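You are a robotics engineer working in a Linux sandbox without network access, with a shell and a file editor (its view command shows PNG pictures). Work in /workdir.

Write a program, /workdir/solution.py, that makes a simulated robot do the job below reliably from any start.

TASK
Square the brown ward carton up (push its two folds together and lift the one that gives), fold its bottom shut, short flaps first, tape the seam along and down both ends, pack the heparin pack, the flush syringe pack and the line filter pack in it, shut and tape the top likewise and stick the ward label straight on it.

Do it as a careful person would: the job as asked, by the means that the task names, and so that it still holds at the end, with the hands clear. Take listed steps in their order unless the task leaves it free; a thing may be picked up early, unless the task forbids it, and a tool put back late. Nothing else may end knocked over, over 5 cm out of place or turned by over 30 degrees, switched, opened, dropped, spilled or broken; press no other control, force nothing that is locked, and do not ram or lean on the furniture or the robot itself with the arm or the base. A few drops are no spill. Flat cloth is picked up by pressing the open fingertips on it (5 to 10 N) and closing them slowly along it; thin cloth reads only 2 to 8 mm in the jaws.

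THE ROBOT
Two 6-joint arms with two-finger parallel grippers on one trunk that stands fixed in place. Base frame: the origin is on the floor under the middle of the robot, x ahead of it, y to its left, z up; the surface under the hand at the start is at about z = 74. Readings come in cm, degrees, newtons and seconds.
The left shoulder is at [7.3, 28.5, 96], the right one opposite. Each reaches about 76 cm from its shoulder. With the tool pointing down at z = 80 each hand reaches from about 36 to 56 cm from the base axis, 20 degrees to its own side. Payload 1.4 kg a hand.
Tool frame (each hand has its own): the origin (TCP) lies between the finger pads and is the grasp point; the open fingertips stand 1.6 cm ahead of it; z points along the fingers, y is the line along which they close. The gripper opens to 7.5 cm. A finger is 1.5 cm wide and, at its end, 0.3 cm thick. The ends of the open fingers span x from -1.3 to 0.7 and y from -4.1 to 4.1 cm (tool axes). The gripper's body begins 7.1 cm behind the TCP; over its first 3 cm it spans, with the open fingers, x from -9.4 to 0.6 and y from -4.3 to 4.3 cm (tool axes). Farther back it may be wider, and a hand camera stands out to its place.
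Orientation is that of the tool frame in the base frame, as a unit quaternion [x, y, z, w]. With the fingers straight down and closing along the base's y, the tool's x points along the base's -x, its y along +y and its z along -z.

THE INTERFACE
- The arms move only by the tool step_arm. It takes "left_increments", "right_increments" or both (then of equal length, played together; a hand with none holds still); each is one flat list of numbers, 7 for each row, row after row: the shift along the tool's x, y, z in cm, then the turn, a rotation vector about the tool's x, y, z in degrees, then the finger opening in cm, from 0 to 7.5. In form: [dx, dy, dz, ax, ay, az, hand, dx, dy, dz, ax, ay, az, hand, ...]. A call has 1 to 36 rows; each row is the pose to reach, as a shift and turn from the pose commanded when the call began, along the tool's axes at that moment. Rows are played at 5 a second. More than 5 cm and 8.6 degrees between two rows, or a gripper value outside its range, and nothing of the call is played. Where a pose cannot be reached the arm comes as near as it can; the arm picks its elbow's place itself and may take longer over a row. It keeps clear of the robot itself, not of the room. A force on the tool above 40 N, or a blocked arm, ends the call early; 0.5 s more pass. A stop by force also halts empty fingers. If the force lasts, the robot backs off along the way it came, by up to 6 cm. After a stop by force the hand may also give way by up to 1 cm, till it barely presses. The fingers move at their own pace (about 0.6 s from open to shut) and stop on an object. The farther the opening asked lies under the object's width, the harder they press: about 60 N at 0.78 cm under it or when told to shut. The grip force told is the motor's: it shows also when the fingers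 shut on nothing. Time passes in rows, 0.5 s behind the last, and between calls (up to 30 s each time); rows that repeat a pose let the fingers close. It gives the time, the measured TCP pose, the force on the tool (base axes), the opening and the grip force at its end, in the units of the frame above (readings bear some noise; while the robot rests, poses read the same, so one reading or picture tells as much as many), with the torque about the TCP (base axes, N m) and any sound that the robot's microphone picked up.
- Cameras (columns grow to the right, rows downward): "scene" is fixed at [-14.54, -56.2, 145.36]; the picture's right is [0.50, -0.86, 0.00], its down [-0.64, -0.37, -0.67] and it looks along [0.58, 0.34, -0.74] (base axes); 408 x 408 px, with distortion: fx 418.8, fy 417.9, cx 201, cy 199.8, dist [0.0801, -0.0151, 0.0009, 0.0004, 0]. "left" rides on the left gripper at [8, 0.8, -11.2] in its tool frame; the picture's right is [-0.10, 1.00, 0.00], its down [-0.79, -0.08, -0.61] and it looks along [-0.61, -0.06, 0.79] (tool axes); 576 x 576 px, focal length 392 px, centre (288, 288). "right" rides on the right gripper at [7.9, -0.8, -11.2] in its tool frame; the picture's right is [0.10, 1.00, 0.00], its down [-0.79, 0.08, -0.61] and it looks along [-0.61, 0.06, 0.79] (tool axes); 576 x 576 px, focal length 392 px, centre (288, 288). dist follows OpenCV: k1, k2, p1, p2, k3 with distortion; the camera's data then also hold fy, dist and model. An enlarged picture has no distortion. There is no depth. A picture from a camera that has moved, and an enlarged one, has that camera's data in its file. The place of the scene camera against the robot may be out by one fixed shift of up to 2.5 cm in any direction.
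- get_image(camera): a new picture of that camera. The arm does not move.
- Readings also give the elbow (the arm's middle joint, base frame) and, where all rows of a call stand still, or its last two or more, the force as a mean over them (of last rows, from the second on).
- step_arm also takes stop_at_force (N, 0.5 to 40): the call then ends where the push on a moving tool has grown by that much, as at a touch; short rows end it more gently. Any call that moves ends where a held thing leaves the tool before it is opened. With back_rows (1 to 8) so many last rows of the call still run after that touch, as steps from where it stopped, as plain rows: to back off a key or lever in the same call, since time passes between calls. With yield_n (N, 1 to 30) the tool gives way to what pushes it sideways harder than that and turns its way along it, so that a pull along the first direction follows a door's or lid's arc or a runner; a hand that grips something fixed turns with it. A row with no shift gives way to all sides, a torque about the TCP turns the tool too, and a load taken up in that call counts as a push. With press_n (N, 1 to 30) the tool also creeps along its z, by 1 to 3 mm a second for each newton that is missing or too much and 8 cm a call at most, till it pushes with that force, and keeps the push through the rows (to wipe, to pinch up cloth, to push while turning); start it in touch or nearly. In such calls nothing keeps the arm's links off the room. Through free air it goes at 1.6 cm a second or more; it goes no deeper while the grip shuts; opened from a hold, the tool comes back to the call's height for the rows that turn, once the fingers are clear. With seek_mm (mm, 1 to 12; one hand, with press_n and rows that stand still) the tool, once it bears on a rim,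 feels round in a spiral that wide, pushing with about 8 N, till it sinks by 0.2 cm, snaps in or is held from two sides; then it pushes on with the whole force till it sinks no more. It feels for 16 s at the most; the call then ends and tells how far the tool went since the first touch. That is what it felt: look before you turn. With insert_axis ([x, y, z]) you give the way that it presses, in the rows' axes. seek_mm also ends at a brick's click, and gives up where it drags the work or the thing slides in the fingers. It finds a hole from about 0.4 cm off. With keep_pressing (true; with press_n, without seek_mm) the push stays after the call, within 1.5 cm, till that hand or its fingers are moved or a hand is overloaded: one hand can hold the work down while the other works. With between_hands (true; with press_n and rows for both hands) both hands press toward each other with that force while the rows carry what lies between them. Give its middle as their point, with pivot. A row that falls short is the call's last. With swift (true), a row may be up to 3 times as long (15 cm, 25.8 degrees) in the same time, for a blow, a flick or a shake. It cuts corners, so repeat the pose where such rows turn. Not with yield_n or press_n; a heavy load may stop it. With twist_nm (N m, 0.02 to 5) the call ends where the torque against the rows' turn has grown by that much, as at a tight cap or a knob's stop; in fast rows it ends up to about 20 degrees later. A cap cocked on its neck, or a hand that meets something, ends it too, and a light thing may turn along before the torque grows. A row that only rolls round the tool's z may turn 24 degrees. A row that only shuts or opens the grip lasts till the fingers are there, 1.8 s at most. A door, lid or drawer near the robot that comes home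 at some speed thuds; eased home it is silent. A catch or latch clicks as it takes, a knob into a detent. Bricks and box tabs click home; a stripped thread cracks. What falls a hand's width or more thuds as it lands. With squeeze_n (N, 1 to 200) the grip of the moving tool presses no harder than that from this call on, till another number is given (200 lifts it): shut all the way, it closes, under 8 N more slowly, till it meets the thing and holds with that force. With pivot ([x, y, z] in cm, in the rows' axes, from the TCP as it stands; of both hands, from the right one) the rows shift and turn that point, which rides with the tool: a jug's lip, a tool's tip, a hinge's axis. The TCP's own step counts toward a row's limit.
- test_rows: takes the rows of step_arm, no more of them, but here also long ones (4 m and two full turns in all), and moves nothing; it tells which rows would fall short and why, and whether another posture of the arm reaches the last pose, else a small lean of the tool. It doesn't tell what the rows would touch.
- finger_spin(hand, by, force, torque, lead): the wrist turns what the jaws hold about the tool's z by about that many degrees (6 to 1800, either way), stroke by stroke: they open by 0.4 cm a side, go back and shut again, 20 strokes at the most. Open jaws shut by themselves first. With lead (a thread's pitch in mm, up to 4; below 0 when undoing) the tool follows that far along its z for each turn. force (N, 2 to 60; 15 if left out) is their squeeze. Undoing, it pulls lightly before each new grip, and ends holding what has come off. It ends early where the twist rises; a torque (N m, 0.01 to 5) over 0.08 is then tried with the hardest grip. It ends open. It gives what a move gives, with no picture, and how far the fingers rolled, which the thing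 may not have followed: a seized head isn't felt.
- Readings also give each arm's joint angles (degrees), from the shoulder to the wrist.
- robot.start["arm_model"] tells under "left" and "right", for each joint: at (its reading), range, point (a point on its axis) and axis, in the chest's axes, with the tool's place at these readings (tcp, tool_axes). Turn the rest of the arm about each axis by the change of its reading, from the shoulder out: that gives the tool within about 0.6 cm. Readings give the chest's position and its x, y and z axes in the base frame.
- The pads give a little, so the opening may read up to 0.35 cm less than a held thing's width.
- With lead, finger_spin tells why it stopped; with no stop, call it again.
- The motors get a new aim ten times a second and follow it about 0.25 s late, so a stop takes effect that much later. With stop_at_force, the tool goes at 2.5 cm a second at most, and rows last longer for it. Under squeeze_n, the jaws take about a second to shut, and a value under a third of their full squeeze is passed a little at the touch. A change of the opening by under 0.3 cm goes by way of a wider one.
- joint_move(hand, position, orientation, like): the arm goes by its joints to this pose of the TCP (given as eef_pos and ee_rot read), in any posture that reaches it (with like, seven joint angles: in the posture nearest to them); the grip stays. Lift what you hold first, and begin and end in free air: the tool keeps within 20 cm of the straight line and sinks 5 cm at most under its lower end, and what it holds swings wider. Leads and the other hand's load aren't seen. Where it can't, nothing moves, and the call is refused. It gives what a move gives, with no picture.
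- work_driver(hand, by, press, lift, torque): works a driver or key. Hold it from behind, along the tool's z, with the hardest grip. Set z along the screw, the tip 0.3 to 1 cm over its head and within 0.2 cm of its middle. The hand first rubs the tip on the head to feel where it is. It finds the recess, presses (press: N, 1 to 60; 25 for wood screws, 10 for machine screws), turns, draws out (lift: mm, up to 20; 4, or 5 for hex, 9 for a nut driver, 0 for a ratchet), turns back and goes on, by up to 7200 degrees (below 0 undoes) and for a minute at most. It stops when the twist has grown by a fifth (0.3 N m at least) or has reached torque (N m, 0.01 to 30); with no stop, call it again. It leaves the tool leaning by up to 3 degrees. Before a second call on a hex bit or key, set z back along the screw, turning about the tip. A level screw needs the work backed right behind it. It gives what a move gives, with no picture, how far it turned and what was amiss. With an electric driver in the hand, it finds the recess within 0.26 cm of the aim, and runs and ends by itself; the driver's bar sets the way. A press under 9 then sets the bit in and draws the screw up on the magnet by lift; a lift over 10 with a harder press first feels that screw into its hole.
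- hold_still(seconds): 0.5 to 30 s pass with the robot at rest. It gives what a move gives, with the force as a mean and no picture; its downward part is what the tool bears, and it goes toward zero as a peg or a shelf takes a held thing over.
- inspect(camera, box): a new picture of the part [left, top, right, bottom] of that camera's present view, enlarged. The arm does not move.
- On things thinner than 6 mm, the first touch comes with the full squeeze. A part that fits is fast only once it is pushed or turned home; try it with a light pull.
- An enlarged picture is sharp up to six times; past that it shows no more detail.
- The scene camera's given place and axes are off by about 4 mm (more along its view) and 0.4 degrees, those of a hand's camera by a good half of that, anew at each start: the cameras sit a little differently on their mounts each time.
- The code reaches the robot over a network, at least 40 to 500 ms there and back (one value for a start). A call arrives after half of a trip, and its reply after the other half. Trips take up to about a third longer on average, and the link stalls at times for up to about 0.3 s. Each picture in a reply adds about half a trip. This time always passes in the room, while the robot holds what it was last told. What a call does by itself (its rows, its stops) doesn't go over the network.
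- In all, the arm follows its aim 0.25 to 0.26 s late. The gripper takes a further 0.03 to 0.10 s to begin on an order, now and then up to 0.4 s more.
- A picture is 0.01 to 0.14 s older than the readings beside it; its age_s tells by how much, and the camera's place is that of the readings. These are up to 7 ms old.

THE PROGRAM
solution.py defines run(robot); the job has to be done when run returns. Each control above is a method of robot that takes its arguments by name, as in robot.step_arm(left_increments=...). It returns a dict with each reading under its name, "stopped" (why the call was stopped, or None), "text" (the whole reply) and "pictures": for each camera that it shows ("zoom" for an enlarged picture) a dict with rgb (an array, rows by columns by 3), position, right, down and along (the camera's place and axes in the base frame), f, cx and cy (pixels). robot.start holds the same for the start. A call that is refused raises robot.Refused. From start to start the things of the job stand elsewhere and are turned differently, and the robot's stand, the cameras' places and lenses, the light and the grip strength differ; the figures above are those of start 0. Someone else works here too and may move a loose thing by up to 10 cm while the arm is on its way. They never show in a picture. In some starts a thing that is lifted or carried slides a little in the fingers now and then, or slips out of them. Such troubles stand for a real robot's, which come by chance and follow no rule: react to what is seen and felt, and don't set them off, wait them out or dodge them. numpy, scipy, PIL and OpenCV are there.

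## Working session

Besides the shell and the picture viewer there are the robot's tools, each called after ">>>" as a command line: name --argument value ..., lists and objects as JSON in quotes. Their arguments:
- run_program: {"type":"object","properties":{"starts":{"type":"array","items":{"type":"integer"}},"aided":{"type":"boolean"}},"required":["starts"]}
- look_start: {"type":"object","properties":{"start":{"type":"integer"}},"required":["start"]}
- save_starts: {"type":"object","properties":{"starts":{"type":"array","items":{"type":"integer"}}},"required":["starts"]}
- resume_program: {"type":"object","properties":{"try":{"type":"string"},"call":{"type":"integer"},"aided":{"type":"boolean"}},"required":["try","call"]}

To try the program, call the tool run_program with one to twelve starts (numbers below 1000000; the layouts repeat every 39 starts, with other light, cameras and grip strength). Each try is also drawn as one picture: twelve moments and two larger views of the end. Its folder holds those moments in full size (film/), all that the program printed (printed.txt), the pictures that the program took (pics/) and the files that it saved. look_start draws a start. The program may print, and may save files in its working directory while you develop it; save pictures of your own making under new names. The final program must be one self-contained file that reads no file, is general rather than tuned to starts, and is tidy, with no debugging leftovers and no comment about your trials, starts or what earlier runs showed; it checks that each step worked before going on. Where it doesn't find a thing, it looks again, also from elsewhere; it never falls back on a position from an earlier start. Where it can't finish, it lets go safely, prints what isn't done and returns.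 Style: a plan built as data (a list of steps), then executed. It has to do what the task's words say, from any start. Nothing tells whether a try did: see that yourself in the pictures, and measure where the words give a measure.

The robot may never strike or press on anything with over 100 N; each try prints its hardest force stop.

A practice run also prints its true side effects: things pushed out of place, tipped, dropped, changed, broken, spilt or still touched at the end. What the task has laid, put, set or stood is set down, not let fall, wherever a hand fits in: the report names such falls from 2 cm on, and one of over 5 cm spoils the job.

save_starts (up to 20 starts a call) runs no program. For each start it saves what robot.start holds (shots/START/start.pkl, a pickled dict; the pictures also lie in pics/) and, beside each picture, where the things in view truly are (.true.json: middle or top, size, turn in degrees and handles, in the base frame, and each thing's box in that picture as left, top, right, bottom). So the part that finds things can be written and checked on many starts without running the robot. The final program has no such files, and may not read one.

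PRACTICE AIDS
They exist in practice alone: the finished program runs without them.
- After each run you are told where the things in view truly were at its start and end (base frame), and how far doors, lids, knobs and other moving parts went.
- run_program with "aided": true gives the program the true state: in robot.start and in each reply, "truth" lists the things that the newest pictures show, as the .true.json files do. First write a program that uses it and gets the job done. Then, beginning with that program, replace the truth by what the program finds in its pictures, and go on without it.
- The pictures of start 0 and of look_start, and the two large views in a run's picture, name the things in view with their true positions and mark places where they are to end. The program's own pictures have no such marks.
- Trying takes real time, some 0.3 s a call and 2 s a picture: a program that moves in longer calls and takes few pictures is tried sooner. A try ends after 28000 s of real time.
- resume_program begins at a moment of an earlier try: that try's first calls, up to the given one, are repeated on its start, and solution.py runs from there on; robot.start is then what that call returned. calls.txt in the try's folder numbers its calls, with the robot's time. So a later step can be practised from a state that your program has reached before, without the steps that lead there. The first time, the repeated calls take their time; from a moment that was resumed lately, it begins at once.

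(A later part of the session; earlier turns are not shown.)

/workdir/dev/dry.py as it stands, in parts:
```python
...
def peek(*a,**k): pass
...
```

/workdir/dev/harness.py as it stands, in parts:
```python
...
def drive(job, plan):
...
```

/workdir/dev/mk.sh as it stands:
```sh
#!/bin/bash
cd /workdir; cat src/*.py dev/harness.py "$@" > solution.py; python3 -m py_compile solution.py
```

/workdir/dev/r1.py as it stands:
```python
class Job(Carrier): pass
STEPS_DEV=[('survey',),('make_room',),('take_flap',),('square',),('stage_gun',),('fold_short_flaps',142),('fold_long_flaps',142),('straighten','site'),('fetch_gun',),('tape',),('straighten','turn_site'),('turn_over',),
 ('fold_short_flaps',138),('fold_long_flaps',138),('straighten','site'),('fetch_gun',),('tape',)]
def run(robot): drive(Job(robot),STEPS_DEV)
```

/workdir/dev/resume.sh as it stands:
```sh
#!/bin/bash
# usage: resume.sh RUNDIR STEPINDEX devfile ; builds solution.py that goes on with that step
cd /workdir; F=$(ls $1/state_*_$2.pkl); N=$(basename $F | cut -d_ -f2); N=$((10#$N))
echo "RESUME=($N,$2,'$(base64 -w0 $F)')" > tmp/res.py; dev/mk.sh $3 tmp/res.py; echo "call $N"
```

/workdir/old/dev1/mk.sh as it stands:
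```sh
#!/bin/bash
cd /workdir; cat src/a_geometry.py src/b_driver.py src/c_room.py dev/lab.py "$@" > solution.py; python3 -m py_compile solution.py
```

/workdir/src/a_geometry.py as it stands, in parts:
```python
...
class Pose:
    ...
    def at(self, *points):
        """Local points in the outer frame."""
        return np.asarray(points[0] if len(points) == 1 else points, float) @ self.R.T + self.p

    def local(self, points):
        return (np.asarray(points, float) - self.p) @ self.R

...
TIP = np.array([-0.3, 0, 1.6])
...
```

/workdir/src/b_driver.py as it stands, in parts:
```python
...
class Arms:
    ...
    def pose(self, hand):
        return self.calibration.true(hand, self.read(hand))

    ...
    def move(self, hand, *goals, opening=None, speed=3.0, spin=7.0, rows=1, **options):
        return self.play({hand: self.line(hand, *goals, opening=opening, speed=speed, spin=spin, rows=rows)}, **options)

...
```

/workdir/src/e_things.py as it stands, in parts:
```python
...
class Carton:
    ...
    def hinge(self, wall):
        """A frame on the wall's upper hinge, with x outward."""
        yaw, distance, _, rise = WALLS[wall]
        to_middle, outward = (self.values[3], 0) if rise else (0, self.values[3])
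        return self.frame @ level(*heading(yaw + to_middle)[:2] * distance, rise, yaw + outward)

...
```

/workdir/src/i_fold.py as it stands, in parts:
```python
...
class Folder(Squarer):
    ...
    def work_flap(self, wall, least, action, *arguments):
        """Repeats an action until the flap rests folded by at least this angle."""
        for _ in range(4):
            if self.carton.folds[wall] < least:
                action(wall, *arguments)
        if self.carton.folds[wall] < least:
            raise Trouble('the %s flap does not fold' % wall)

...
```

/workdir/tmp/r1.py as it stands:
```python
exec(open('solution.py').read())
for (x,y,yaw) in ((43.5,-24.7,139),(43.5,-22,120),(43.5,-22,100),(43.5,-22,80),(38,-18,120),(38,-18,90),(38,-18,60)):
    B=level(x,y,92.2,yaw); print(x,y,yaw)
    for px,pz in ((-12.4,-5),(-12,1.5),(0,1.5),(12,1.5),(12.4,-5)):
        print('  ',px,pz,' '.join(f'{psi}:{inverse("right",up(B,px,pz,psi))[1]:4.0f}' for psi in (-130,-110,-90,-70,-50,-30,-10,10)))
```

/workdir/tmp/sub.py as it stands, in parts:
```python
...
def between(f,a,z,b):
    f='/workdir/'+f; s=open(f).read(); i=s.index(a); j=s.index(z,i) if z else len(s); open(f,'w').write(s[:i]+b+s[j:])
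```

```bash
cd /workdir; cat runs/065_start22/printed.txt | cut -c1-260; ls runs/065_start22/pics | head -80; cat old/dev1/fold.py | head -120
```

```text
#88 pinched far [ 0. -2.  6.] [ 0.    0.34 -0.94] l[35.6, -14.4, 86.9] r[49.4, -32.0, 86.9] b[49.0, -19.1, 86.9] [36.0, -27.3, 86.9] -52.0 90 ftf=1 lbf=-23 lw=84 rbf=-1 rtf=1 rw=84
#90 twisted 53 l[35.2, -13.8, 86.9] r[49.0, -31.5, 86.9] b[48.6, -18.5, 86.9] [35.6, -26.8, 86.9] -52.0 90 bbf=-4 btf=1 ftf=1 lbf=-23 lw=84 rbf=52 rtf=1 rw=84
   carton [ 41.9 -22.9 128.9  -4.7 -23.4   0.5  25.   -1.1] 204 0.94 ('miss', array([-0.4, -0.2,  0.1]), 'lbf=-23 lw=84 rbf=25 rw=84')
#103 pinched near [0. 0. 6.] [ 0.   -0.34 -0.94] l[35.1, -13.8, 86.9] r[49.5, -31.0, 87.3] b[48.7, -18.2, 87.1] [35.9, -26.7, 87.1] -50.0 90 bbf=-2 btf=1 ftf=1 lbf=-23 lw=84 rbf=25 rw=84
#105 twisted 51 l[35.5, -13.9, 86.9] r[49.4, -31.4, 87.0] b[48.8, -18.3, 86.9] [36.1, -27.0, 86.9] -51.0 90 bbf=-2 btf=3 fbf=-2 ftf=1 lbf=53 lw=85 rbf=25 rw=85
   carton [ 42.  -22.9 129.1  -6.2  26.9  -1.   24.5  -1. ] 191 0.89 ('miss', array([-0.6, -0.2, -1. ]), 'lbf=26 lw=84 rbf=25 rw=84')
   carton [ 42.4 -23.1 130.5  -5.6 -22.7  -0.7  25.2  -2.6] 165 0.77 ('miss', array([-0.2, -0.4,  0.4]), 'lbf=26 lw=84 rbf=25 rw=84')
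   backs [-0.91 -0.01 -0.42] [ 0.42  0.   -0.91]
#119 at 61 [-3.59  0.42  3.55] l[35.0, -13.6, 86.9] r[49.6, -30.6, 86.9] b[48.6, -17.8, 86.9] [35.9, -26.4, 86.9] -49.0 90 bbf=-5 btf=1 fbf=-2 ftf=1 lbf=26 lw=83 rbf=51 rw=83
#121 bent far 0 [-0.11 -0.23 -0.97] [-0.9   0.44 -0.  ] l[35.8, -13.0, 86.9] r[49.9, -30.4, 86.9] b[49.1, -17.2, 86.9] [36.6, -26.2, 86.9] -51.0 90 bbf=-2 btf=4 fbf=-1 ftf=-2 lbf=26 lw=86 rbf=66 rw=86
   carton [ 41.2 -23.4 124.3  -4.8  28.4  -1.7  77.9  -2.3] 211 0.77 ('miss', array([-0.4, -0.3, -0.7]), 'lbf=26 lw=87 rbf=35 rw=87')
   carton [ 41.2 -23.4 124.7  -2.9  25.3  -1.   28.2  -2.6] 205 0.88 ('miss', array([-0.4, -0.2, -0.3]), 'lbf=26 lw=87 rbf=35 rw=87')
   carton [ 41.2 -23.4 124.8  -3.1  25.3  -1.2  35.5  -2.3] 218 0.91 ('miss', array([-0.4, -0.2, -0.2]), 'lbf=26 lw=87 rbf=35 rw=87')
   carton [ 41.2 -23.4 124.8  -3.1  25.2  -1.3  53.2  -2.3] 217 0.86 ('miss', array([-0.4, -0.2, -0.1]), 'lbf=26 lw=87 rbf=35 rw=87')
   carton [ 41.2 -23.3 124.8  -3.   25.5  -1.6  67.2  -2.4] 219 0.85 ('miss', array([-0.4, -0.2, -0.2]), 'lbf=26 lw=87 rbf=35 rw=87')
   backs [-0.91 -0.02 -0.42] [ 0.42  0.01 -0.91]
#135 at 67 [-4.43  0.06  2.77] l[35.0, -13.6, 86.9] r[47.8, -31.9, 86.9] b[48.1, -18.9, 86.9] [34.7, -26.6, 86.9] -55.0 90 bbf=-5 fbf=-1 ftf=1 lbf=26 lw=85 rbf=64 rw=85
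#137 bent far 0 [ 0.1  -0.24 -0.97] [-0.78  0.59 -0.22] l[39.2, -18.2, 86.9] r[50.5, -37.6, 86.9] b[51.6, -24.3, 86.9] [38.0, -31.5, 86.9] -60.0 90 bbf=-1 fbf=-1 ftf=1 lbf=25 lw=87 rbf=93 rw=87
   carton [ 44.1 -28.1 119.6  -3.5  24.1  -1.5  81.5  -1.5] 236 0.91 ('miss', array([-0.5, -0.3,  0.2]), 'lbf=21 lw=87 rbf=68 rw=87')
   backs [-0.37  0.83 -0.42] [-0.31 -0.54 -0.78]
#150 at 48 [-3.96 -0.04  4.06] l[38.9, -17.6, 86.9] r[49.9, -37.0, 86.9] b[51.3, -23.9, 86.9] [37.5, -30.8, 86.9] -60.0 90 bbf=-1 fbf=-1 ftf=1 lbf=51 lw=87 rbf=68 rw=87
#152 bent near 0 [-0.67 -0.23 -0.71] [ 0.41  0.67 -0.61] l[38.9, -17.6, 86.9] r[49.9, -37.1, 86.9] b[51.3, -23.9, 86.9] [37.6, -30.9, 86.9] -60.0 90 bbf=-1 fbf=-2 ftf=1 lbf=128 lw=87 rbf=68 rw=87
   carton [ 44.  -27.6 119.9  -2.8  65.1  -0.8  80.1  -1.8] 205 0.92 ('miss', array([-0.4, -0.3,  0.5]), 'lbf=68 lw=87 rbf=68 rw=87')
#162 bent near 0 [-0.01 -0.09 -1.  ] [ 0.94  0.34 -0.04] l[37.9, -15.4, 86.9] r[48.2, -35.2, 86.9] b[50.0, -22.1, 86.9] [36.0, -28.5, 86.9] -63.0 90 bbf=-1 fbf=-1 ftf=1 lbf=136 lw=87 rbf=68 rw=87
   carton [ 42.8 -25.6 116.7  -2.8  77.5  -0.5  79.7  -1.5] 214 0.91 ('miss', array([-0.4, -0.3,  0.1]), 'lbf=78 lw=87 rbf=64 rw=87')
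== 5 fold_short_flaps #167 202s 
#173 pinched outer [0.  9.3 5.8] [-0.   -0.97 -0.26] l[38.3, -15.2, 86.9] r[48.3, -35.2, 86.9] b[50.3, -22.1, 86.9] [36.3, -28.3, 86.9] -63.0 90 bbf=-1 fbf=-1 ftf=1 lbf=78 lw=87 rbf=64 rw=87
#175 twisted 98 l[48.5, -9.7, 82.9] r[59.9, -28.9, 82.0] b[54.4, -19.4, 90.1] [53.9, -19.2, 74.8] -59.0 3 bbf=-5 fbf=-1 lbf=76 ltf=-36 lw=91 rbf=65 rtf=-1 rw=91
   carton [ 49.  -18.2  91.8  -3.5  77.6  -0.2  79.1  46.3] 93 0.36 ('miss', array([ -0.9,  -2.2, -23. ]), 'bbf=-7 lbf=76 ltf=-36 lw=88 rbf=65 rw=88')
   carton [ 47.2 -16.1 134.2  -7.1  76.   -1.9  80.5  -0.8] 113 0.41 ('miss', array([-2.7, -0.1, 19.3]), 'bbf=-7 lbf=76 ltf=-36 lw=88 rbf=65 rw=88')
   carton [ 49.4 -17.2  90.4   2.6  74.4   0.5  79.9  50.8] 227 0.41 ('miss', array([ -0.5,  -1.2, -24.4]), 'bbf=-7 lbf=76 ltf=-36 lw=88 rbf=65 rw=88')
   carton [ 47.5 -16.1 134.7  -7.2  76.7  -3.2  80.5  -0.5] 227 0.41 ('miss', array([-2.4, -0.2, 19.8]), 'bbf=-7 lbf=76 ltf=-36 lw=88 rbf=65 rw=88')
   carton [ 49.  -15.4 128.4  -3.4  76.7  -8.9  78.6  45.5] 162 0.29 ('miss', array([-0.9,  0.5, 13.6]), 'bbf=-7 lbf=76 ltf=-36 lw=88 rbf=65 rw=88')
   carton [ 47.7 -16.2 135.4  -6.7  76.8  -5.   80.4  -1.2] 184 0.35 ('miss', array([-2.2, -0.2, 20.5]), 'bbf=-7 lbf=76 ltf=-36 lw=88 rbf=65 rw=88')
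TROUBLE 190 fold_long_flaps the carton is not standing where it was ['fold_long_flaps:1592', 'twist:1534', 'find_carton:1177']
107_right.json
107_right.png
113_scene.json
113_scene.png
115_scene.json
115_scene.png
120_left.json
120_left.png
123_right.json
123_right.png
129_scene.json
129_scene.png
131_scene.json
131_scene.png
136_left.json
136_left.png
138_right.json
138_right.png
147_scene.json
147_scene.png
149_scene.json
149_scene.png
153_left.json
153_left.png
155_right.json
155_right.png
165_scene.json
165_scene.png
167_scene.json
167_scene.png
171_left.json
171_left.png
173_right.json
173_right.png
181_scene.json
181_scene.png
183_scene.json
183_scene.png
187_left.json
187_left.png
189_right.json
189_right.png
194_scene.json
194_scene.png
197_left.json
197_left.png
199_right.json
199_right.png
206_scene.json
206_scene.png
208_scene.json
208_scene.png
213_left.json
213_left.png
215_right.json
215_right.png
217_left.json
217_left.png
219_right.json
219_right.png
222_left.json
222_left.png
224_right.json
224_right.png
SP=11.5; SK=8
def arc(B,yaw,dist,along,r,ph):
    return (B@level(0,0,0,yaw)@Pose([dist,along,0 if dist>9 else .4],turn(Y*-ph))).at(.4,0,r)
def foldpair(b,B,spec,top,skip,dwell):
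    paths={}; oth=np.array([[0,0,0,0.]])
    for h,(yaw,dist,r,als) in spec.items():
        n=-(B@level(0,0,0,yaw)).R[:,0]; ra=radial(h,B.p); ch=[]
        for a in range(-60,76,15):
          for p in range(25,86,10):
            for ro in range(-90,91,30):
              for al in als:
                R=pointing(ra+a*-SIDE[h],p,ro); lean=R[:,2]@n
                if lean>-.45: ch.append((abs(lean-.45)*2+abs(ro)*.004+abs(al)*.1,(R,al,a,p,ro)))
        ps=lambda c,phs=(-20,45,90,top):[placing(arc(B,yaw,dist,c[1],r,ph),c[0],TIP) for ph in phs]
        c,room,why=b.choose(h,ch,ps,opening=0,skip=skip,other=oth,enough=1.5); print(h,c[1:],round(room,1),why)
        oth=np.vstack([arm_balls(h,p,0) for p in ps(c)[2:]])
        paths[h]=ps(c,np.arange(-24,top+1,4))
    for h in paths: b.travel(h,paths[h][0],0)
    for h in paths: b.settle(h,paths[h][0],.2,1)
    n=len(next(iter(paths.values())))
    for i,j in ((0,13),(13,22),(22,n)):
        b.play({h:[(p,0) for p in paths[h][i:j]] for h in paths}); look(b,'scene'); b.state(j*4-28,b.force('left'),b.force('right'))
    b.call('hold_still',seconds=dwell); look(b); b.state('dwelt')
    b.play({h:[(p,0) for p in paths[h][:8:-3]]+[(paths[h][9]+Z*k,0) for k in (2,3)] for h in paths}); look(b); b.state('off')
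```

```bash
cd /workdir; ls runs/065_start22; sed -n 112,125p runs/065_start22/calls.txt | cut -c1-300; cat tmp/mont.py; python3 - <<'E'
from PIL import Image
ims=[Image.open(f'/workdir/runs/065_start22/pics/{n}_scene.png').crop((120,120,300,300)).resize((540,540),Image.LANCZOS) for n in (129,131,147,149)]
W=Image.new('RGB',(1080,1080))
for k,i in enumerate(ims): W.paste(i,(540*(k%2),540*(k//2)))
W.save('/workdir/tmp/m.png')
E
```

```text
calls.txt
film
film.png
pics
printed.txt
solution.py
state_167_6.pkl
views.pkl
112 226.4 s get_image
113 231.3 s step_arm
114 233.9 s step_arm
115 235.4 s step_arm
116 236.1 s test_rows
117 241.8 s step_arm
118 245.1 s step_arm
119 245.4 s get_image
120 249.9 s step_arm
121 250.2 s get_image
122 253.2 s step_arm
123 254.2 s step_arm
124 257.0 s step_arm
125 257.3 s get_image
import sys
from PIL import Image, ImageDraw
def mont(files, out, cols=4, size=None, labels=None):
    ims=[Image.open(f).convert('RGB') for f in files]
    if size: ims=[i.resize((size,int(size*i.height/i.width)),Image.LANCZOS) for i in ims]
    w=max(i.width for i in ims);h=max(i.height for i in ims)
    rows=(len(ims)+cols-1)//cols
    M=Image.new('RGB',(w*cols,h*rows))
    for k,i in enumerate(ims):
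        d=ImageDraw.Draw(i); d.text((3,3),labels[k] if labels else '/'.join(files[k].split('/')[-3:]),fill=(255,255,0))
        M.paste(i,((k%cols)*w,(k//cols)*h))
    M.save(out)
if __name__=='__main__':
    mont(sys.argv[4:],sys.argv[1],int(sys.argv[2]),int(sys.argv[3]))
```

View /workdir/tmp/m.png

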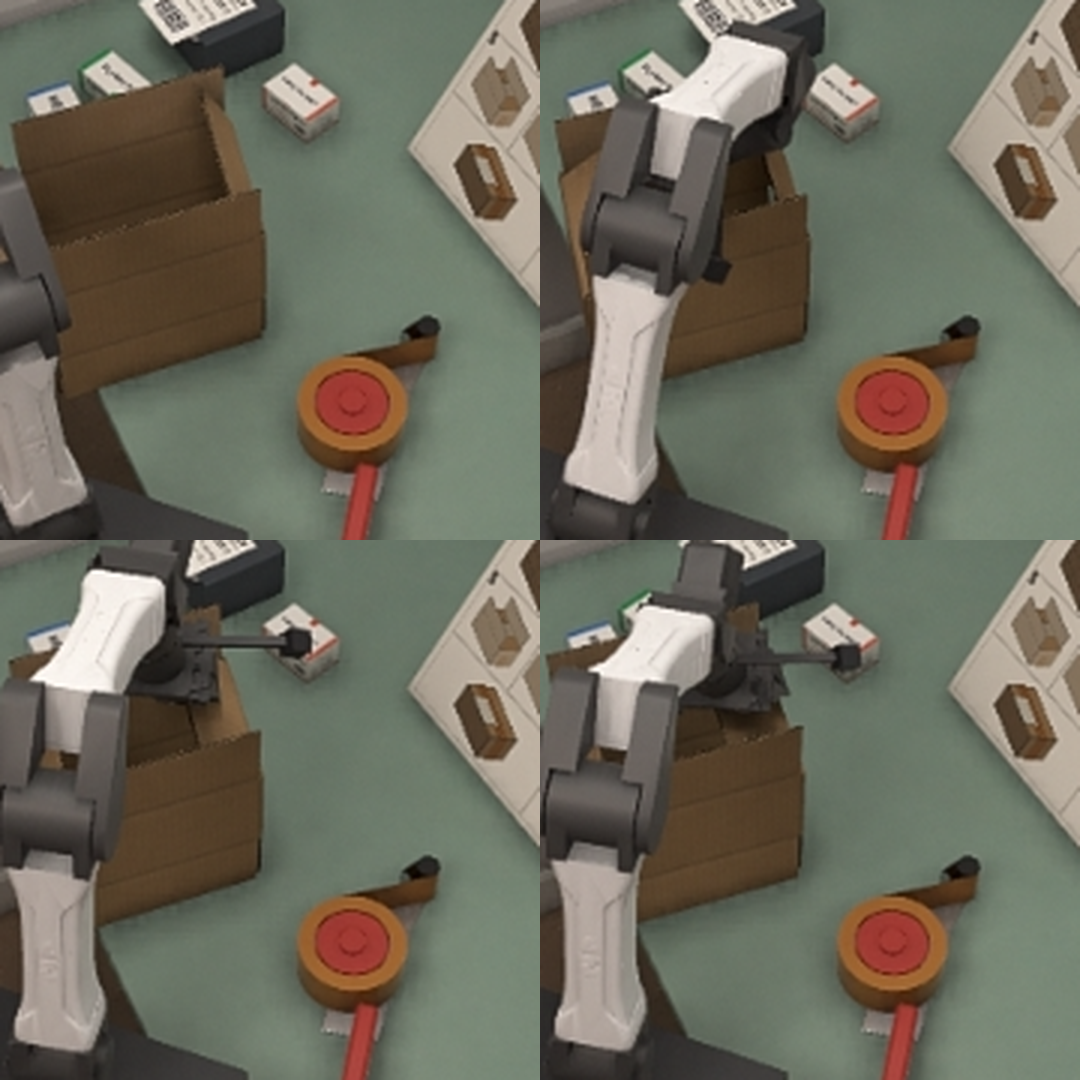

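```bash
cd /workdir; cat tmp/sub.py; cat > tmp/e1.py <<'E'
from sub import *
between('src/i_fold.py', "        if first < 50:  #dev\n", "        self.move(hand, *path, path[-1], path[-1])\n        peek(self, 'bent'", """        if first < 50:  #dev
            for a, b in ((0, 12), (12, 15), (15, 18), (18, 21), (21, 24), (24, 27)):  #dev
                self.move(hand, *path[a:b]); P = self.pose(hand); peek(self, 'at', round(folds[b - 1]), hinge.local(way[b - 1].at(TIP)), hinge.local(P.at(TIP)), hinge.R.T @ P.R[:, 2], hinge.R.T @ self.reading[hand + '_ft_force'])  #dev
            path = path[27:]  #dev
""")
E
PYTHONPATH=tmp python3 tmp/e1.py; sed -n 58,72p src/i_fold.py
cat > dev/r2.py <<'E'
def tw(job):
    for wall in ('far', 'near'): job.work_flap(wall, 15, job.twist)
Job.tw=tw
STEPS_DEV=[('survey',),('make_room',),('take_flap',),('square',),('stage_gun',),('tw',),('bend','far',142)]
def run(robot): drive(Job(robot),STEPS_DEV)
E
dev/resume.sh runs/062_start22 5 dev/r2.py
```

```text
def sub(f,a,b):
    f='/workdir/'+f; s=open(f).read(); assert a in s,(f,a); open(f,'w').write(s.replace(a,b,1))
def between(f,a,z,b):
    f='/workdir/'+f; s=open(f).read(); i=s.index(a); j=s.index(z,i) if z else len(s); open(f,'w').write(s[:i]+b+s[j:])
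        backing = self.back_up(OTHER[hand], 'far' if wall == 'near' else 'near') if first < 50 else self.rest(OTHER[hand])
        choices = [(cost * 0.4 + abs(R[:, 2] @ hinge.R[:, 0] - lean) * 2 + abs(along) * 0.4, (along, R)) for along in (0, -2, 2)
                   for cost, R in postures(hand, hinge.p, range(-60, 61, 15), range(25, 96, 10), range(-90, 91, 30))]
        choice = self.choose(hand, choices, lambda choice: poses(choice, np.linspace(first - 20, last, 5)), opening=0, skip=(wall + ' flap',), enough=1.5)
        folds = np.linspace(first - 20, last, 28)
        way = poses(choice, folds)
        self.arrive(hand, way[0] + carton.flap(wall).R[:, 0] * 1.5, 0)
        path = [pushing(hand, pose, carton.flap(wall, fold).R[:, 0] * -BEND_FORCE * ramp(fold - first, 0, 25)) for pose, fold in zip(way, folds)]
        if first < 50:  #dev
            for a, b in ((0, 12), (12, 15), (15, 18), (18, 21), (21, 24), (24, 27)):  #dev
                self.move(hand, *path[a:b]); P = self.pose(hand); peek(self, 'at', round(folds[b - 1]), hinge.local(way[b - 1].at(TIP)), hinge.local(P.at(TIP)), hinge.R.T @ P.R[:, 2], hinge.R.T @ self.reading[hand + '_ft_force'])  #dev
            path = path[27:]  #dev
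        self.move(hand, *path, path[-1], path[-1])
        peek(self, 'bent', wall, choice[0], carton.frame.R.T @ choice[1][:, 2], carton.frame.R.T @ choice[1][:, 0])  #dev
        self.stand(carton.folded(**{wall: SPRING_BACK * last}))
call 83
```

>>> resume_program --try "062_start22" --call 83 --aided true

```text
start 22: the program crashed; ended at 172 s after 0 calls; force stops 0; side effects: none; picture: runs/066_start22/film.png
truly, at the start (base frame, cm): brown ward carton middle [51.3, -27.7, 74.2], turned -133.0 degrees; heparin pack middle [60.4, -4.8, 76.1], turned -135.0 degrees; brown ward carton inside top [47.9, -24.5, 81.8], turned -133.0 degrees; flush syringe pack middle [67.6, -9.9, 75.8], turned -116.0 degrees; line filter pack middle [73.7, -28.7, 76.0], turned 63.0 degrees; ward label middle [79.2, -13.8, 81.5], turned -128.0 degrees; brown ward carton back bottom flap middle [34.4, -32.4, 75.1], turned to 0.0 degrees (shut 90.0, open 0.0); brown ward carton back wall middle [41.1, -38.7, 75.1], turned to 178.0 degrees (shut 90.0, open 0.0); brown ward carton front bottom flap middle [44.6, -21.5, 74.2], turned to 0.0 degrees (shut 90.0, open 0.0); brown ward carton left bottom flap middle [47.3, -19.2, 74.8], turned to 0.0 degrees (shut 90.0, open 0.0); red tape gun middle [26.2, -54.9, 76.9], turned -41.0 degrees; brown ward carton back top flap middle [47.7, -44.9, 75.1], turned to 0.0 degrees (shut 90.0, open 0.0); brown ward carton left wall middle [53.7, -25.2, 74.8], turned to 2.0 degrees (shut 90.0, open 0.0); brown ward carton front top flap middle [58.0, -34.0, 74.2], turned to 0.0 degrees (shut 90.0, open 0.0); brown ward carton left top flap middle [60.1, -31.1, 74.8], turned to 0.0 degrees (shut 90.0, open 0.0)
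truly, at the end (base frame, cm): brown ward carton middle [36.4, -27.5, 86.9], turned -53.0 degrees; heparin pack middle [60.4, -4.8, 76.1], turned -135.0 degrees; brown ward carton inside top [42.5, -22.9, 91.6], turned -53.0 degrees; flush syringe pack middle [67.6, -9.9, 75.8], turned -116.0 degrees; line filter pack middle [73.7, -28.7, 76.0], turned 63.0 degrees; ward label middle [79.2, -13.8, 81.5], turned -128.0 degrees; red tape gun middle [32.5, -48.6, 76.9], turned 8.0 degrees; brown ward carton left bottom flap middle [35.6, -13.3, 95.3], turned to -23.0 degrees (shut 90.0, open 0.0); yellow band vial middle [8.8, -69.6, 77.5], turned -105.0 degrees; brown ward carton front top flap middle [36.5, -27.4, 77.8], turned to 1.3 degrees (shut 90.0, open 0.0); red band vial middle [3.3, -64.1, 77.5], turned -145.0 degrees; blue band vial middle [14.4, -75.2, 77.5], turned -165.0 degrees; brown ward carton left wall middle [36.3, -14.5, 86.9], turned to 84.0 degrees (shut 90.0, open 0.0); brown ward carton front bottom flap middle [36.4, -27.5, 96.0], turned to 0.0 degrees (shut 90.0, open 0.0); brown ward carton back bottom flap middle [49.6, -19.6, 96.0], turned to 0.0 degrees (shut 90.0, open 0.0); brown ward carton right wall middle [49.7, -32.5, 86.9], turned to 84.0 degrees (shut 90.0, open 0.0)
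truly, parts that move: brown ward carton back bottom flap turns from 90 (shut) to 0 (open) degrees: 0 at the start, 0 to 0 on the way, 0 at the end; brown ward carton back wall turns from 90 (shut) to 0 (open) degrees: 178 at the start, 178 to 178 on the way, 178 at the end; brown ward carton front bottom flap turns from 90 (shut) to 0 (open) degrees: 0 at the start, 0 to 0 on the way, 0 at the end; brown ward carton left bottom flap turns from 90 (shut) to 0 (open) degrees: 0 at the start, -23 to 0 on the way, -23 at the end; brown ward carton back top flap turns from 90 (shut) to 0 (open) degrees: 0 at the start, 0 to 0 on the way, 0 at the end; brown ward carton left wall turns from 90 (shut) to 0 (open) degrees: 2 at the start, 2 to 84 on the way, 84 at the end; brown ward carton front top flap turns from 90 (shut) to 0 (open) degrees: 0 at the start, 0 to 1.3 on the way, 1.3 at the end; brown ward carton left top flap turns from 90 (shut) to 0 (open) degrees: 0 at the start, 0 to 0 on the way, 0 at the end
Traceback (most recent call last):
  File "solution.py", line 1981, in <module>
    Job.tw=tw
    ^^^
NameError: name 'Job' is not defined
```

```bash
cd /workdir; echo "class Job(Carrier): pass" >> dev/harness.py; sed -i '/^class Job/d' dev/r1.py; cat dev/dry.py; dev/resume.sh runs/062_start22 5 dev/r2.py
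```

```text
"""kinematic dry run with the truth in place of vision: python3 dev/dry.py [-v] START..."""
import sys,pickle,io,contextlib,os
os.chdir('/workdir'); exec(open('solution.py').read())
LAY=pickle.load(open('tmp/lay.pkl','rb'))
class Fake:
    class Refused(Exception): pass
    def __init__(s,n):
        s.start=pickle.load(open(f'shots/{n}/start.pkl','rb')); s.n=0; s.msgs=[]
        s.P={h:forward(h,np.delete(s.start[h+'_joint angles'],2))[0] for h in SIDE}; s.g={h:7.5 for h in SIDE}
    def reply(s):
        r={'text':'t: 0'+' snap'*(sys._getframe(6).f_locals.get('push_x') is not None and sys._getframe(6).f_locals.get('x')==18),'stopped':None,'pictures':{}}
        for h in SIDE: r.update({h+'_eef_pos':s.P[h].p,h+'_joint angles':np.insert(inverse(h,s.P[h])[0],2,0),h+'_gripper_width':s.g[h],h+'_ft_force':np.zeros(3),h+'_ft_torque':np.zeros(3)})
        return r
    def step_arm(s,**k):
        s.n+=1; rows={h:np.reshape(k[h+'_increments'],(-1,7)) for h in SIDE if h+'_increments' in k}; P0=dict(s.P); worst={}
        W=Obstacles({**TRUNK,**s.job.things,'table':Box(Pose([40,0,69]),(200,200,8))},('flat','carton','what may')+('gun',)*(sys._getframe(4).f_code.co_name in('grip','move')))
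        for i in range(len(next(iter(rows.values())))):
            for h,r in rows.items():
                P=P0[h]@Pose(r[i,:3],turn(r[i,3:6])); d,a=P.gap(s.P[h]); s.P[h]=P; s.g[h]=r[i,6]
                c={'reach':inverse(h,P)[1]/5-.3,'row':min(5-d,8.6-a)}
                B=s.job.balls(h,P,r[i,6]); tip=np.linalg.norm(B[:,:3]-P.p,axis=1)<2+r[i,6]/2
                g,n=W.nearest(B[~tip]); c[n]=g
                c['arm']=between(B,arm_balls(OTHER[h],s.P[OTHER[h]],s.g[OTHER[h]]))-2
                for n,v in c.items():
                    if v<min(0,worst.get((h,n),0)): worst[h,n]=v
        if worst:
            st=[f for f in traceback.extract_stack() if f.name not in('call','play','move','step_arm','travel','arrive')][-1]
            s.msgs.append(f'{st.name}:{st.lineno} '+', '.join(f'{h[0]} {n} {v:.1f}' for (h,n),v in worst.items()))
        return s.reply()
    def other(s,**k): s.n+=1; return s.reply()
    get_image=inspect=hold_still=other
def peek(*a,**k): pass
truth=snapshot=carton_miss=gun_miss=peek
exec(open('dev/fake.py').read())
verbose='-v' in sys.argv
for n in [int(a) for a in sys.argv[1:] if a!='-v'] or [n for n in LAY if FULL(LAY[n])]:
    f=Fake(n); f.job=Dry(f); f.job.truth=LAY[n]; out=io.StringIO(); t=time.time(); LOG['n']=0
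    with contextlib.redirect_stdout(sys.stdout if verbose else out): drive(f.job,STEPS_DEV)
    L=out.getvalue().splitlines(); keep=[l.strip()[:150] for l in L if 'TROUBLE' in l or (os.environ.get('SHOW') and any(w in l for w in os.environ['SHOW'].split(',')))]
    print(n,getattr(f.job,'site',''),f.n,getattr(f,'tests',0),f'{time.time()-t:.0f}s',sum('slide' in l for l in L),'|'.join(keep),'|'.join(dict.fromkeys(f.msgs))[:400],flush=True)
call 83
```

>>> resume_program --try "062_start22" --call 83 --aided true

```text
start 22: the program ran to its end; ended at 267 s after 54 calls; force stops 0; side effects: none; picture: runs/067_start22/film.png
truly, at the start (base frame, cm): brown ward carton middle [51.3, -27.7, 74.2], turned -133.0 degrees; heparin pack middle [60.4, -4.8, 76.1], turned -135.0 degrees; brown ward carton inside top [47.9, -24.5, 81.8], turned -133.0 degrees; flush syringe pack middle [67.6, -9.9, 75.8], turned -116.0 degrees; line filter pack middle [73.7, -28.7, 76.0], turned 63.0 degrees; ward label middle [79.2, -13.8, 81.5], turned -128.0 degrees; brown ward carton back bottom flap middle [34.4, -32.4, 75.1], turned to 0.0 degrees (shut 90.0, open 0.0); brown ward carton back wall middle [41.1, -38.7, 75.1], turned to 178.0 degrees (shut 90.0, open 0.0); brown ward carton front bottom flap middle [44.6, -21.5, 74.2], turned to 0.0 degrees (shut 90.0, open 0.0); brown ward carton left bottom flap middle [47.3, -19.2, 74.8], turned to 0.0 degrees (shut 90.0, open 0.0); red tape gun middle [26.2, -54.9, 76.9], turned -41.0 degrees; brown ward carton back top flap middle [47.7, -44.9, 75.1], turned to 0.0 degrees (shut 90.0, open 0.0); brown ward carton left wall middle [53.7, -25.2, 74.8], turned to 2.0 degrees (shut 90.0, open 0.0);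 brown ward carton front top flap middle [58.0, -34.0, 74.2], turned to 0.0 degrees (shut 90.0, open 0.0); brown ward carton left top flap middle [60.1, -31.1, 74.8], turned to 0.0 degrees (shut 90.0, open 0.0)
truly, at the end (base frame, cm): brown ward carton middle [37.0, -27.8, 86.9], turned -51.0 degrees; brown ward carton inside top [43.0, -23.0, 91.6], turned -51.0 degrees; flush syringe pack middle [67.6, -9.9, 75.8], turned -116.0 degrees; line filter pack middle [73.7, -28.7, 76.0], turned 63.0 degrees; ward label middle [79.2, -13.8, 81.5], turned -128.0 degrees; brown ward carton front bottom flap middle [36.9, -27.9, 96.0], turned to -1.4 degrees (shut 90.0, open 0.0); brown ward carton left bottom flap middle [37.1, -15.9, 95.3], turned to 25.5 degrees (shut 90.0, open 0.0); brown ward carton left wall middle [36.1, -14.6, 86.9], turned to 87.4 degrees (shut 90.0, open 0.0); brown ward carton back bottom flap middle [49.4, -18.6, 96.0], turned to -1.5 degrees (shut 90.0, open 0.0); brown ward carton right bottom flap middle [48.0, -28.9, 92.5], turned to 80.2 degrees (shut 90.0, open 0.0); brown ward carton back wall middle [49.3, -18.7, 86.9], turned to 92.6 degrees (shut 90.0, open 0.0); brown ward carton front top flap middle [37.1, -27.8, 77.8], turned to 0.8 degrees (shut 90.0, open 0.0); brown ward carton right wall middle [50.2, -31.9, 86.9], turned to 87.4 degrees (shut 90.0, open 0.0); brown ward carton left top flap middle [36.1, -14.6, 78.2], turned to 0.3 degrees (shut 90.0, open 0.0); brown ward carton back top flap middle [49.3, -18.7, 77.8], turned to 1.3 degrees (shut 90.0, open 0.0); red tape gun middle [32.5, -48.6, 76.9], turned 8.0 degrees
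truly, parts that move: brown ward carton back bottom flap turns from 90 (shut) to 0 (open) degrees: 0 at the start, -5.4 to 0 on the way, -1.5 at the end; brown ward carton back wall turns from 90 (shut) to 0 (open) degrees: 178 at the start, 92.6 to 178 on the way, 92.6 at the end; brown ward carton front bottom flap turns from 90 (shut) to 0 (open) degrees: 0 at the start, -2.1 to 0 on the way, -1.4 at the end; brown ward carton left bottom flap turns from 90 (shut) to 0 (open) degrees: 0 at the start, -23.7 to 52.7 on the way, 25.5 at the end; brown ward carton back top flap turns from 90 (shut) to 0 (open) degrees: 0 at the start, -0.3 to 2.8 on the way, 1.3 at the end; brown ward carton left wall turns from 90 (shut) to 0 (open) degrees: 2 at the start, 2 to 87.4 on the way, 87.4 at the end; brown ward carton front top flap turns from 90 (shut) to 0 (open) degrees: 0 at the start, 0 to 1.6 on the way, 0.8 at the end; brown ward carton left top flap turns from 90 (shut) to 0 (open) degrees: 0 at the start, 0 to 0.3 on the way, 0.3 at the end
-0.1]), 'lbf=-23 lw=84 rbf=25 rw=84')
#103 pinched near [0. 0. 6.] [ 0.   -0.34 -0.94] l[35.2, -13.8, 86.9] r[49.5, -31.1, 87.3] b[48.7, -18.2, 87.1] [36.0, -26.7, 87.1] -50.0 90 bbf=-2 btf=1 ftf=1 lbf=-24 lw=84 rbf=25 rtf=1 rw=84
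#105 twisted 51 l[35.5, -13.9, 86.9] r[49.4, -31.4, 87.0] b[48.8, -18.4, 86.9] [36.1, -27.0, 86.9] -51.0 90 bbf=-1 btf=3 fbf=-2 ftf=1 lbf=53 lw=85 rbf=25 rtf=1 rw=85
   carton [ 42.1 -22.9 128.8  -5.9  26.7  -0.7  24.4  -1.4] 188 0.89 ('miss', array([-0.6, -0.3, -1.2]), 'lbf=26 lw=84 rbf=25 rw=84')
   carton [ 43.3 -23.3 134.5  -3.6 -19.5  -1.8  27.2  -1.4] 156 0.71 ('miss', array([ 0.7, -0.7,  4.6]), 'lbf=26 lw=84 rbf=25 rw=84')
== 5 tw #112 51s 
   backs [-0.91 -0.01 -0.42] [ 0.42  0.   -0.91]
#119 at 60 [-4.67  0.    3.11] [-3.7   0.36  3.54] [ 0.13  0.26 -0.96] [4.58 1.56 4.6 ] l[35.1, -13.7, 86.9] r[49.6, -30.8, 86.9] b[48.7, -17.9, 86.9] [36.0, -26.6, 86.9] -50.0 90 bbf=-4 btf=1 fbf=-2 ftf=1 lbf=26 lw=84 rbf=53 rw=84
#121 at 76 [-5.33  0.    1.77] [-4.16  0.38  2.53] [ 0.14  0.26 -0.96] [ 3.52  0.1  10.  ] l[35.2, -13.6, 86.9] r[49.6, -30.8, 86.9] b[48.7, -17.8, 86.9] [36.1, -26.6, 86.9] -50.0 90 bbf=-5 btf=2 fbf=-2 ftf=1 lbf=26 lw=85 rbf=65 rw=85
#123 at 91 [-5.61 -0.    0.3 ] [-4.63  0.22  0.75] [ 0.13  0.25 -0.96] [ 2.25 -0.02  3.7 ] l[35.4, -13.5, 86.9] r[49.6, -30.8, 86.9] b[48.6, -17.5, 86.9] [36.3, -26.8, 86.9] -51.0 90 bbf=-2 btf=1 fbf=-1 ftf=1 lbf=26 lw=87 rbf=88 rw=87
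#125 at 106 [-5.49 -0.   -1.19] [-4.49  0.19 -0.63] [ 0.14  0.25 -0.96] [-0.19 -0.47  5.5 ] l[35.4, -13.5, 86.9] r[49.6, -30.8, 86.9] b[48.6, -17.5, 86.9] [36.3, -26.8, 86.9] -51.0 90 bbf=-2 btf=1 fbf=-1 ftf=1 lbf=26 lw=87 rbf=107 rw=87
#127 at 122 [-4.98 -0.   -2.59] [-4.03  0.2  -2.03] [ 0.14  0.25 -0.96] [-0.66 -0.29  4.3 ] l[35.4, -13.5, 86.9] r[49.6, -30.8, 86.9] b[48.6, -17.5, 86.9] [36.3, -26.8, 86.9] -51.0 90 bbf=-2 btf=1 fbf=-1 ftf=1 lbf=26 lw=87 rbf=128 rw=87
#129 at 137 [-4.12  0.   -3.82] [-3.34  0.18 -3.33] [ 0.13  0.25 -0.96] [-1.6   1.03  4.1 ] l[35.7, -13.9, 86.9] r[49.9, -31.2, 86.9] b[48.9, -18.0, 86.9] [36.6, -27.2, 86.9] -51.0 90 bbf=-2 btf=1 fbf=-1 ftf=1 lbf=26 lw=87 rbf=141 rw=87
#131 bent far 0 [-0.11 -0.23 -0.97] [-0.9   0.43 -0.  ] l[36.1, -14.6, 86.9] r[50.3, -31.8, 86.9] b[49.4, -18.7, 86.9] [37.0, -27.8, 86.9] -51.0 90 bbf=-2 btf=1 fbf=-1 ftf=1 lbf=26 lw=87 rbf=142 rw=87
   carton [ 42.8 -23.6 129.   -2.4  25.5  -1.3  77.7  -1.7] 236 0.92 ('miss', array([-0.3, -0.4, -0.2]), 'lbf=26 lw=87 rbf=80 rw=87')
== 6 bend #137 36s
```

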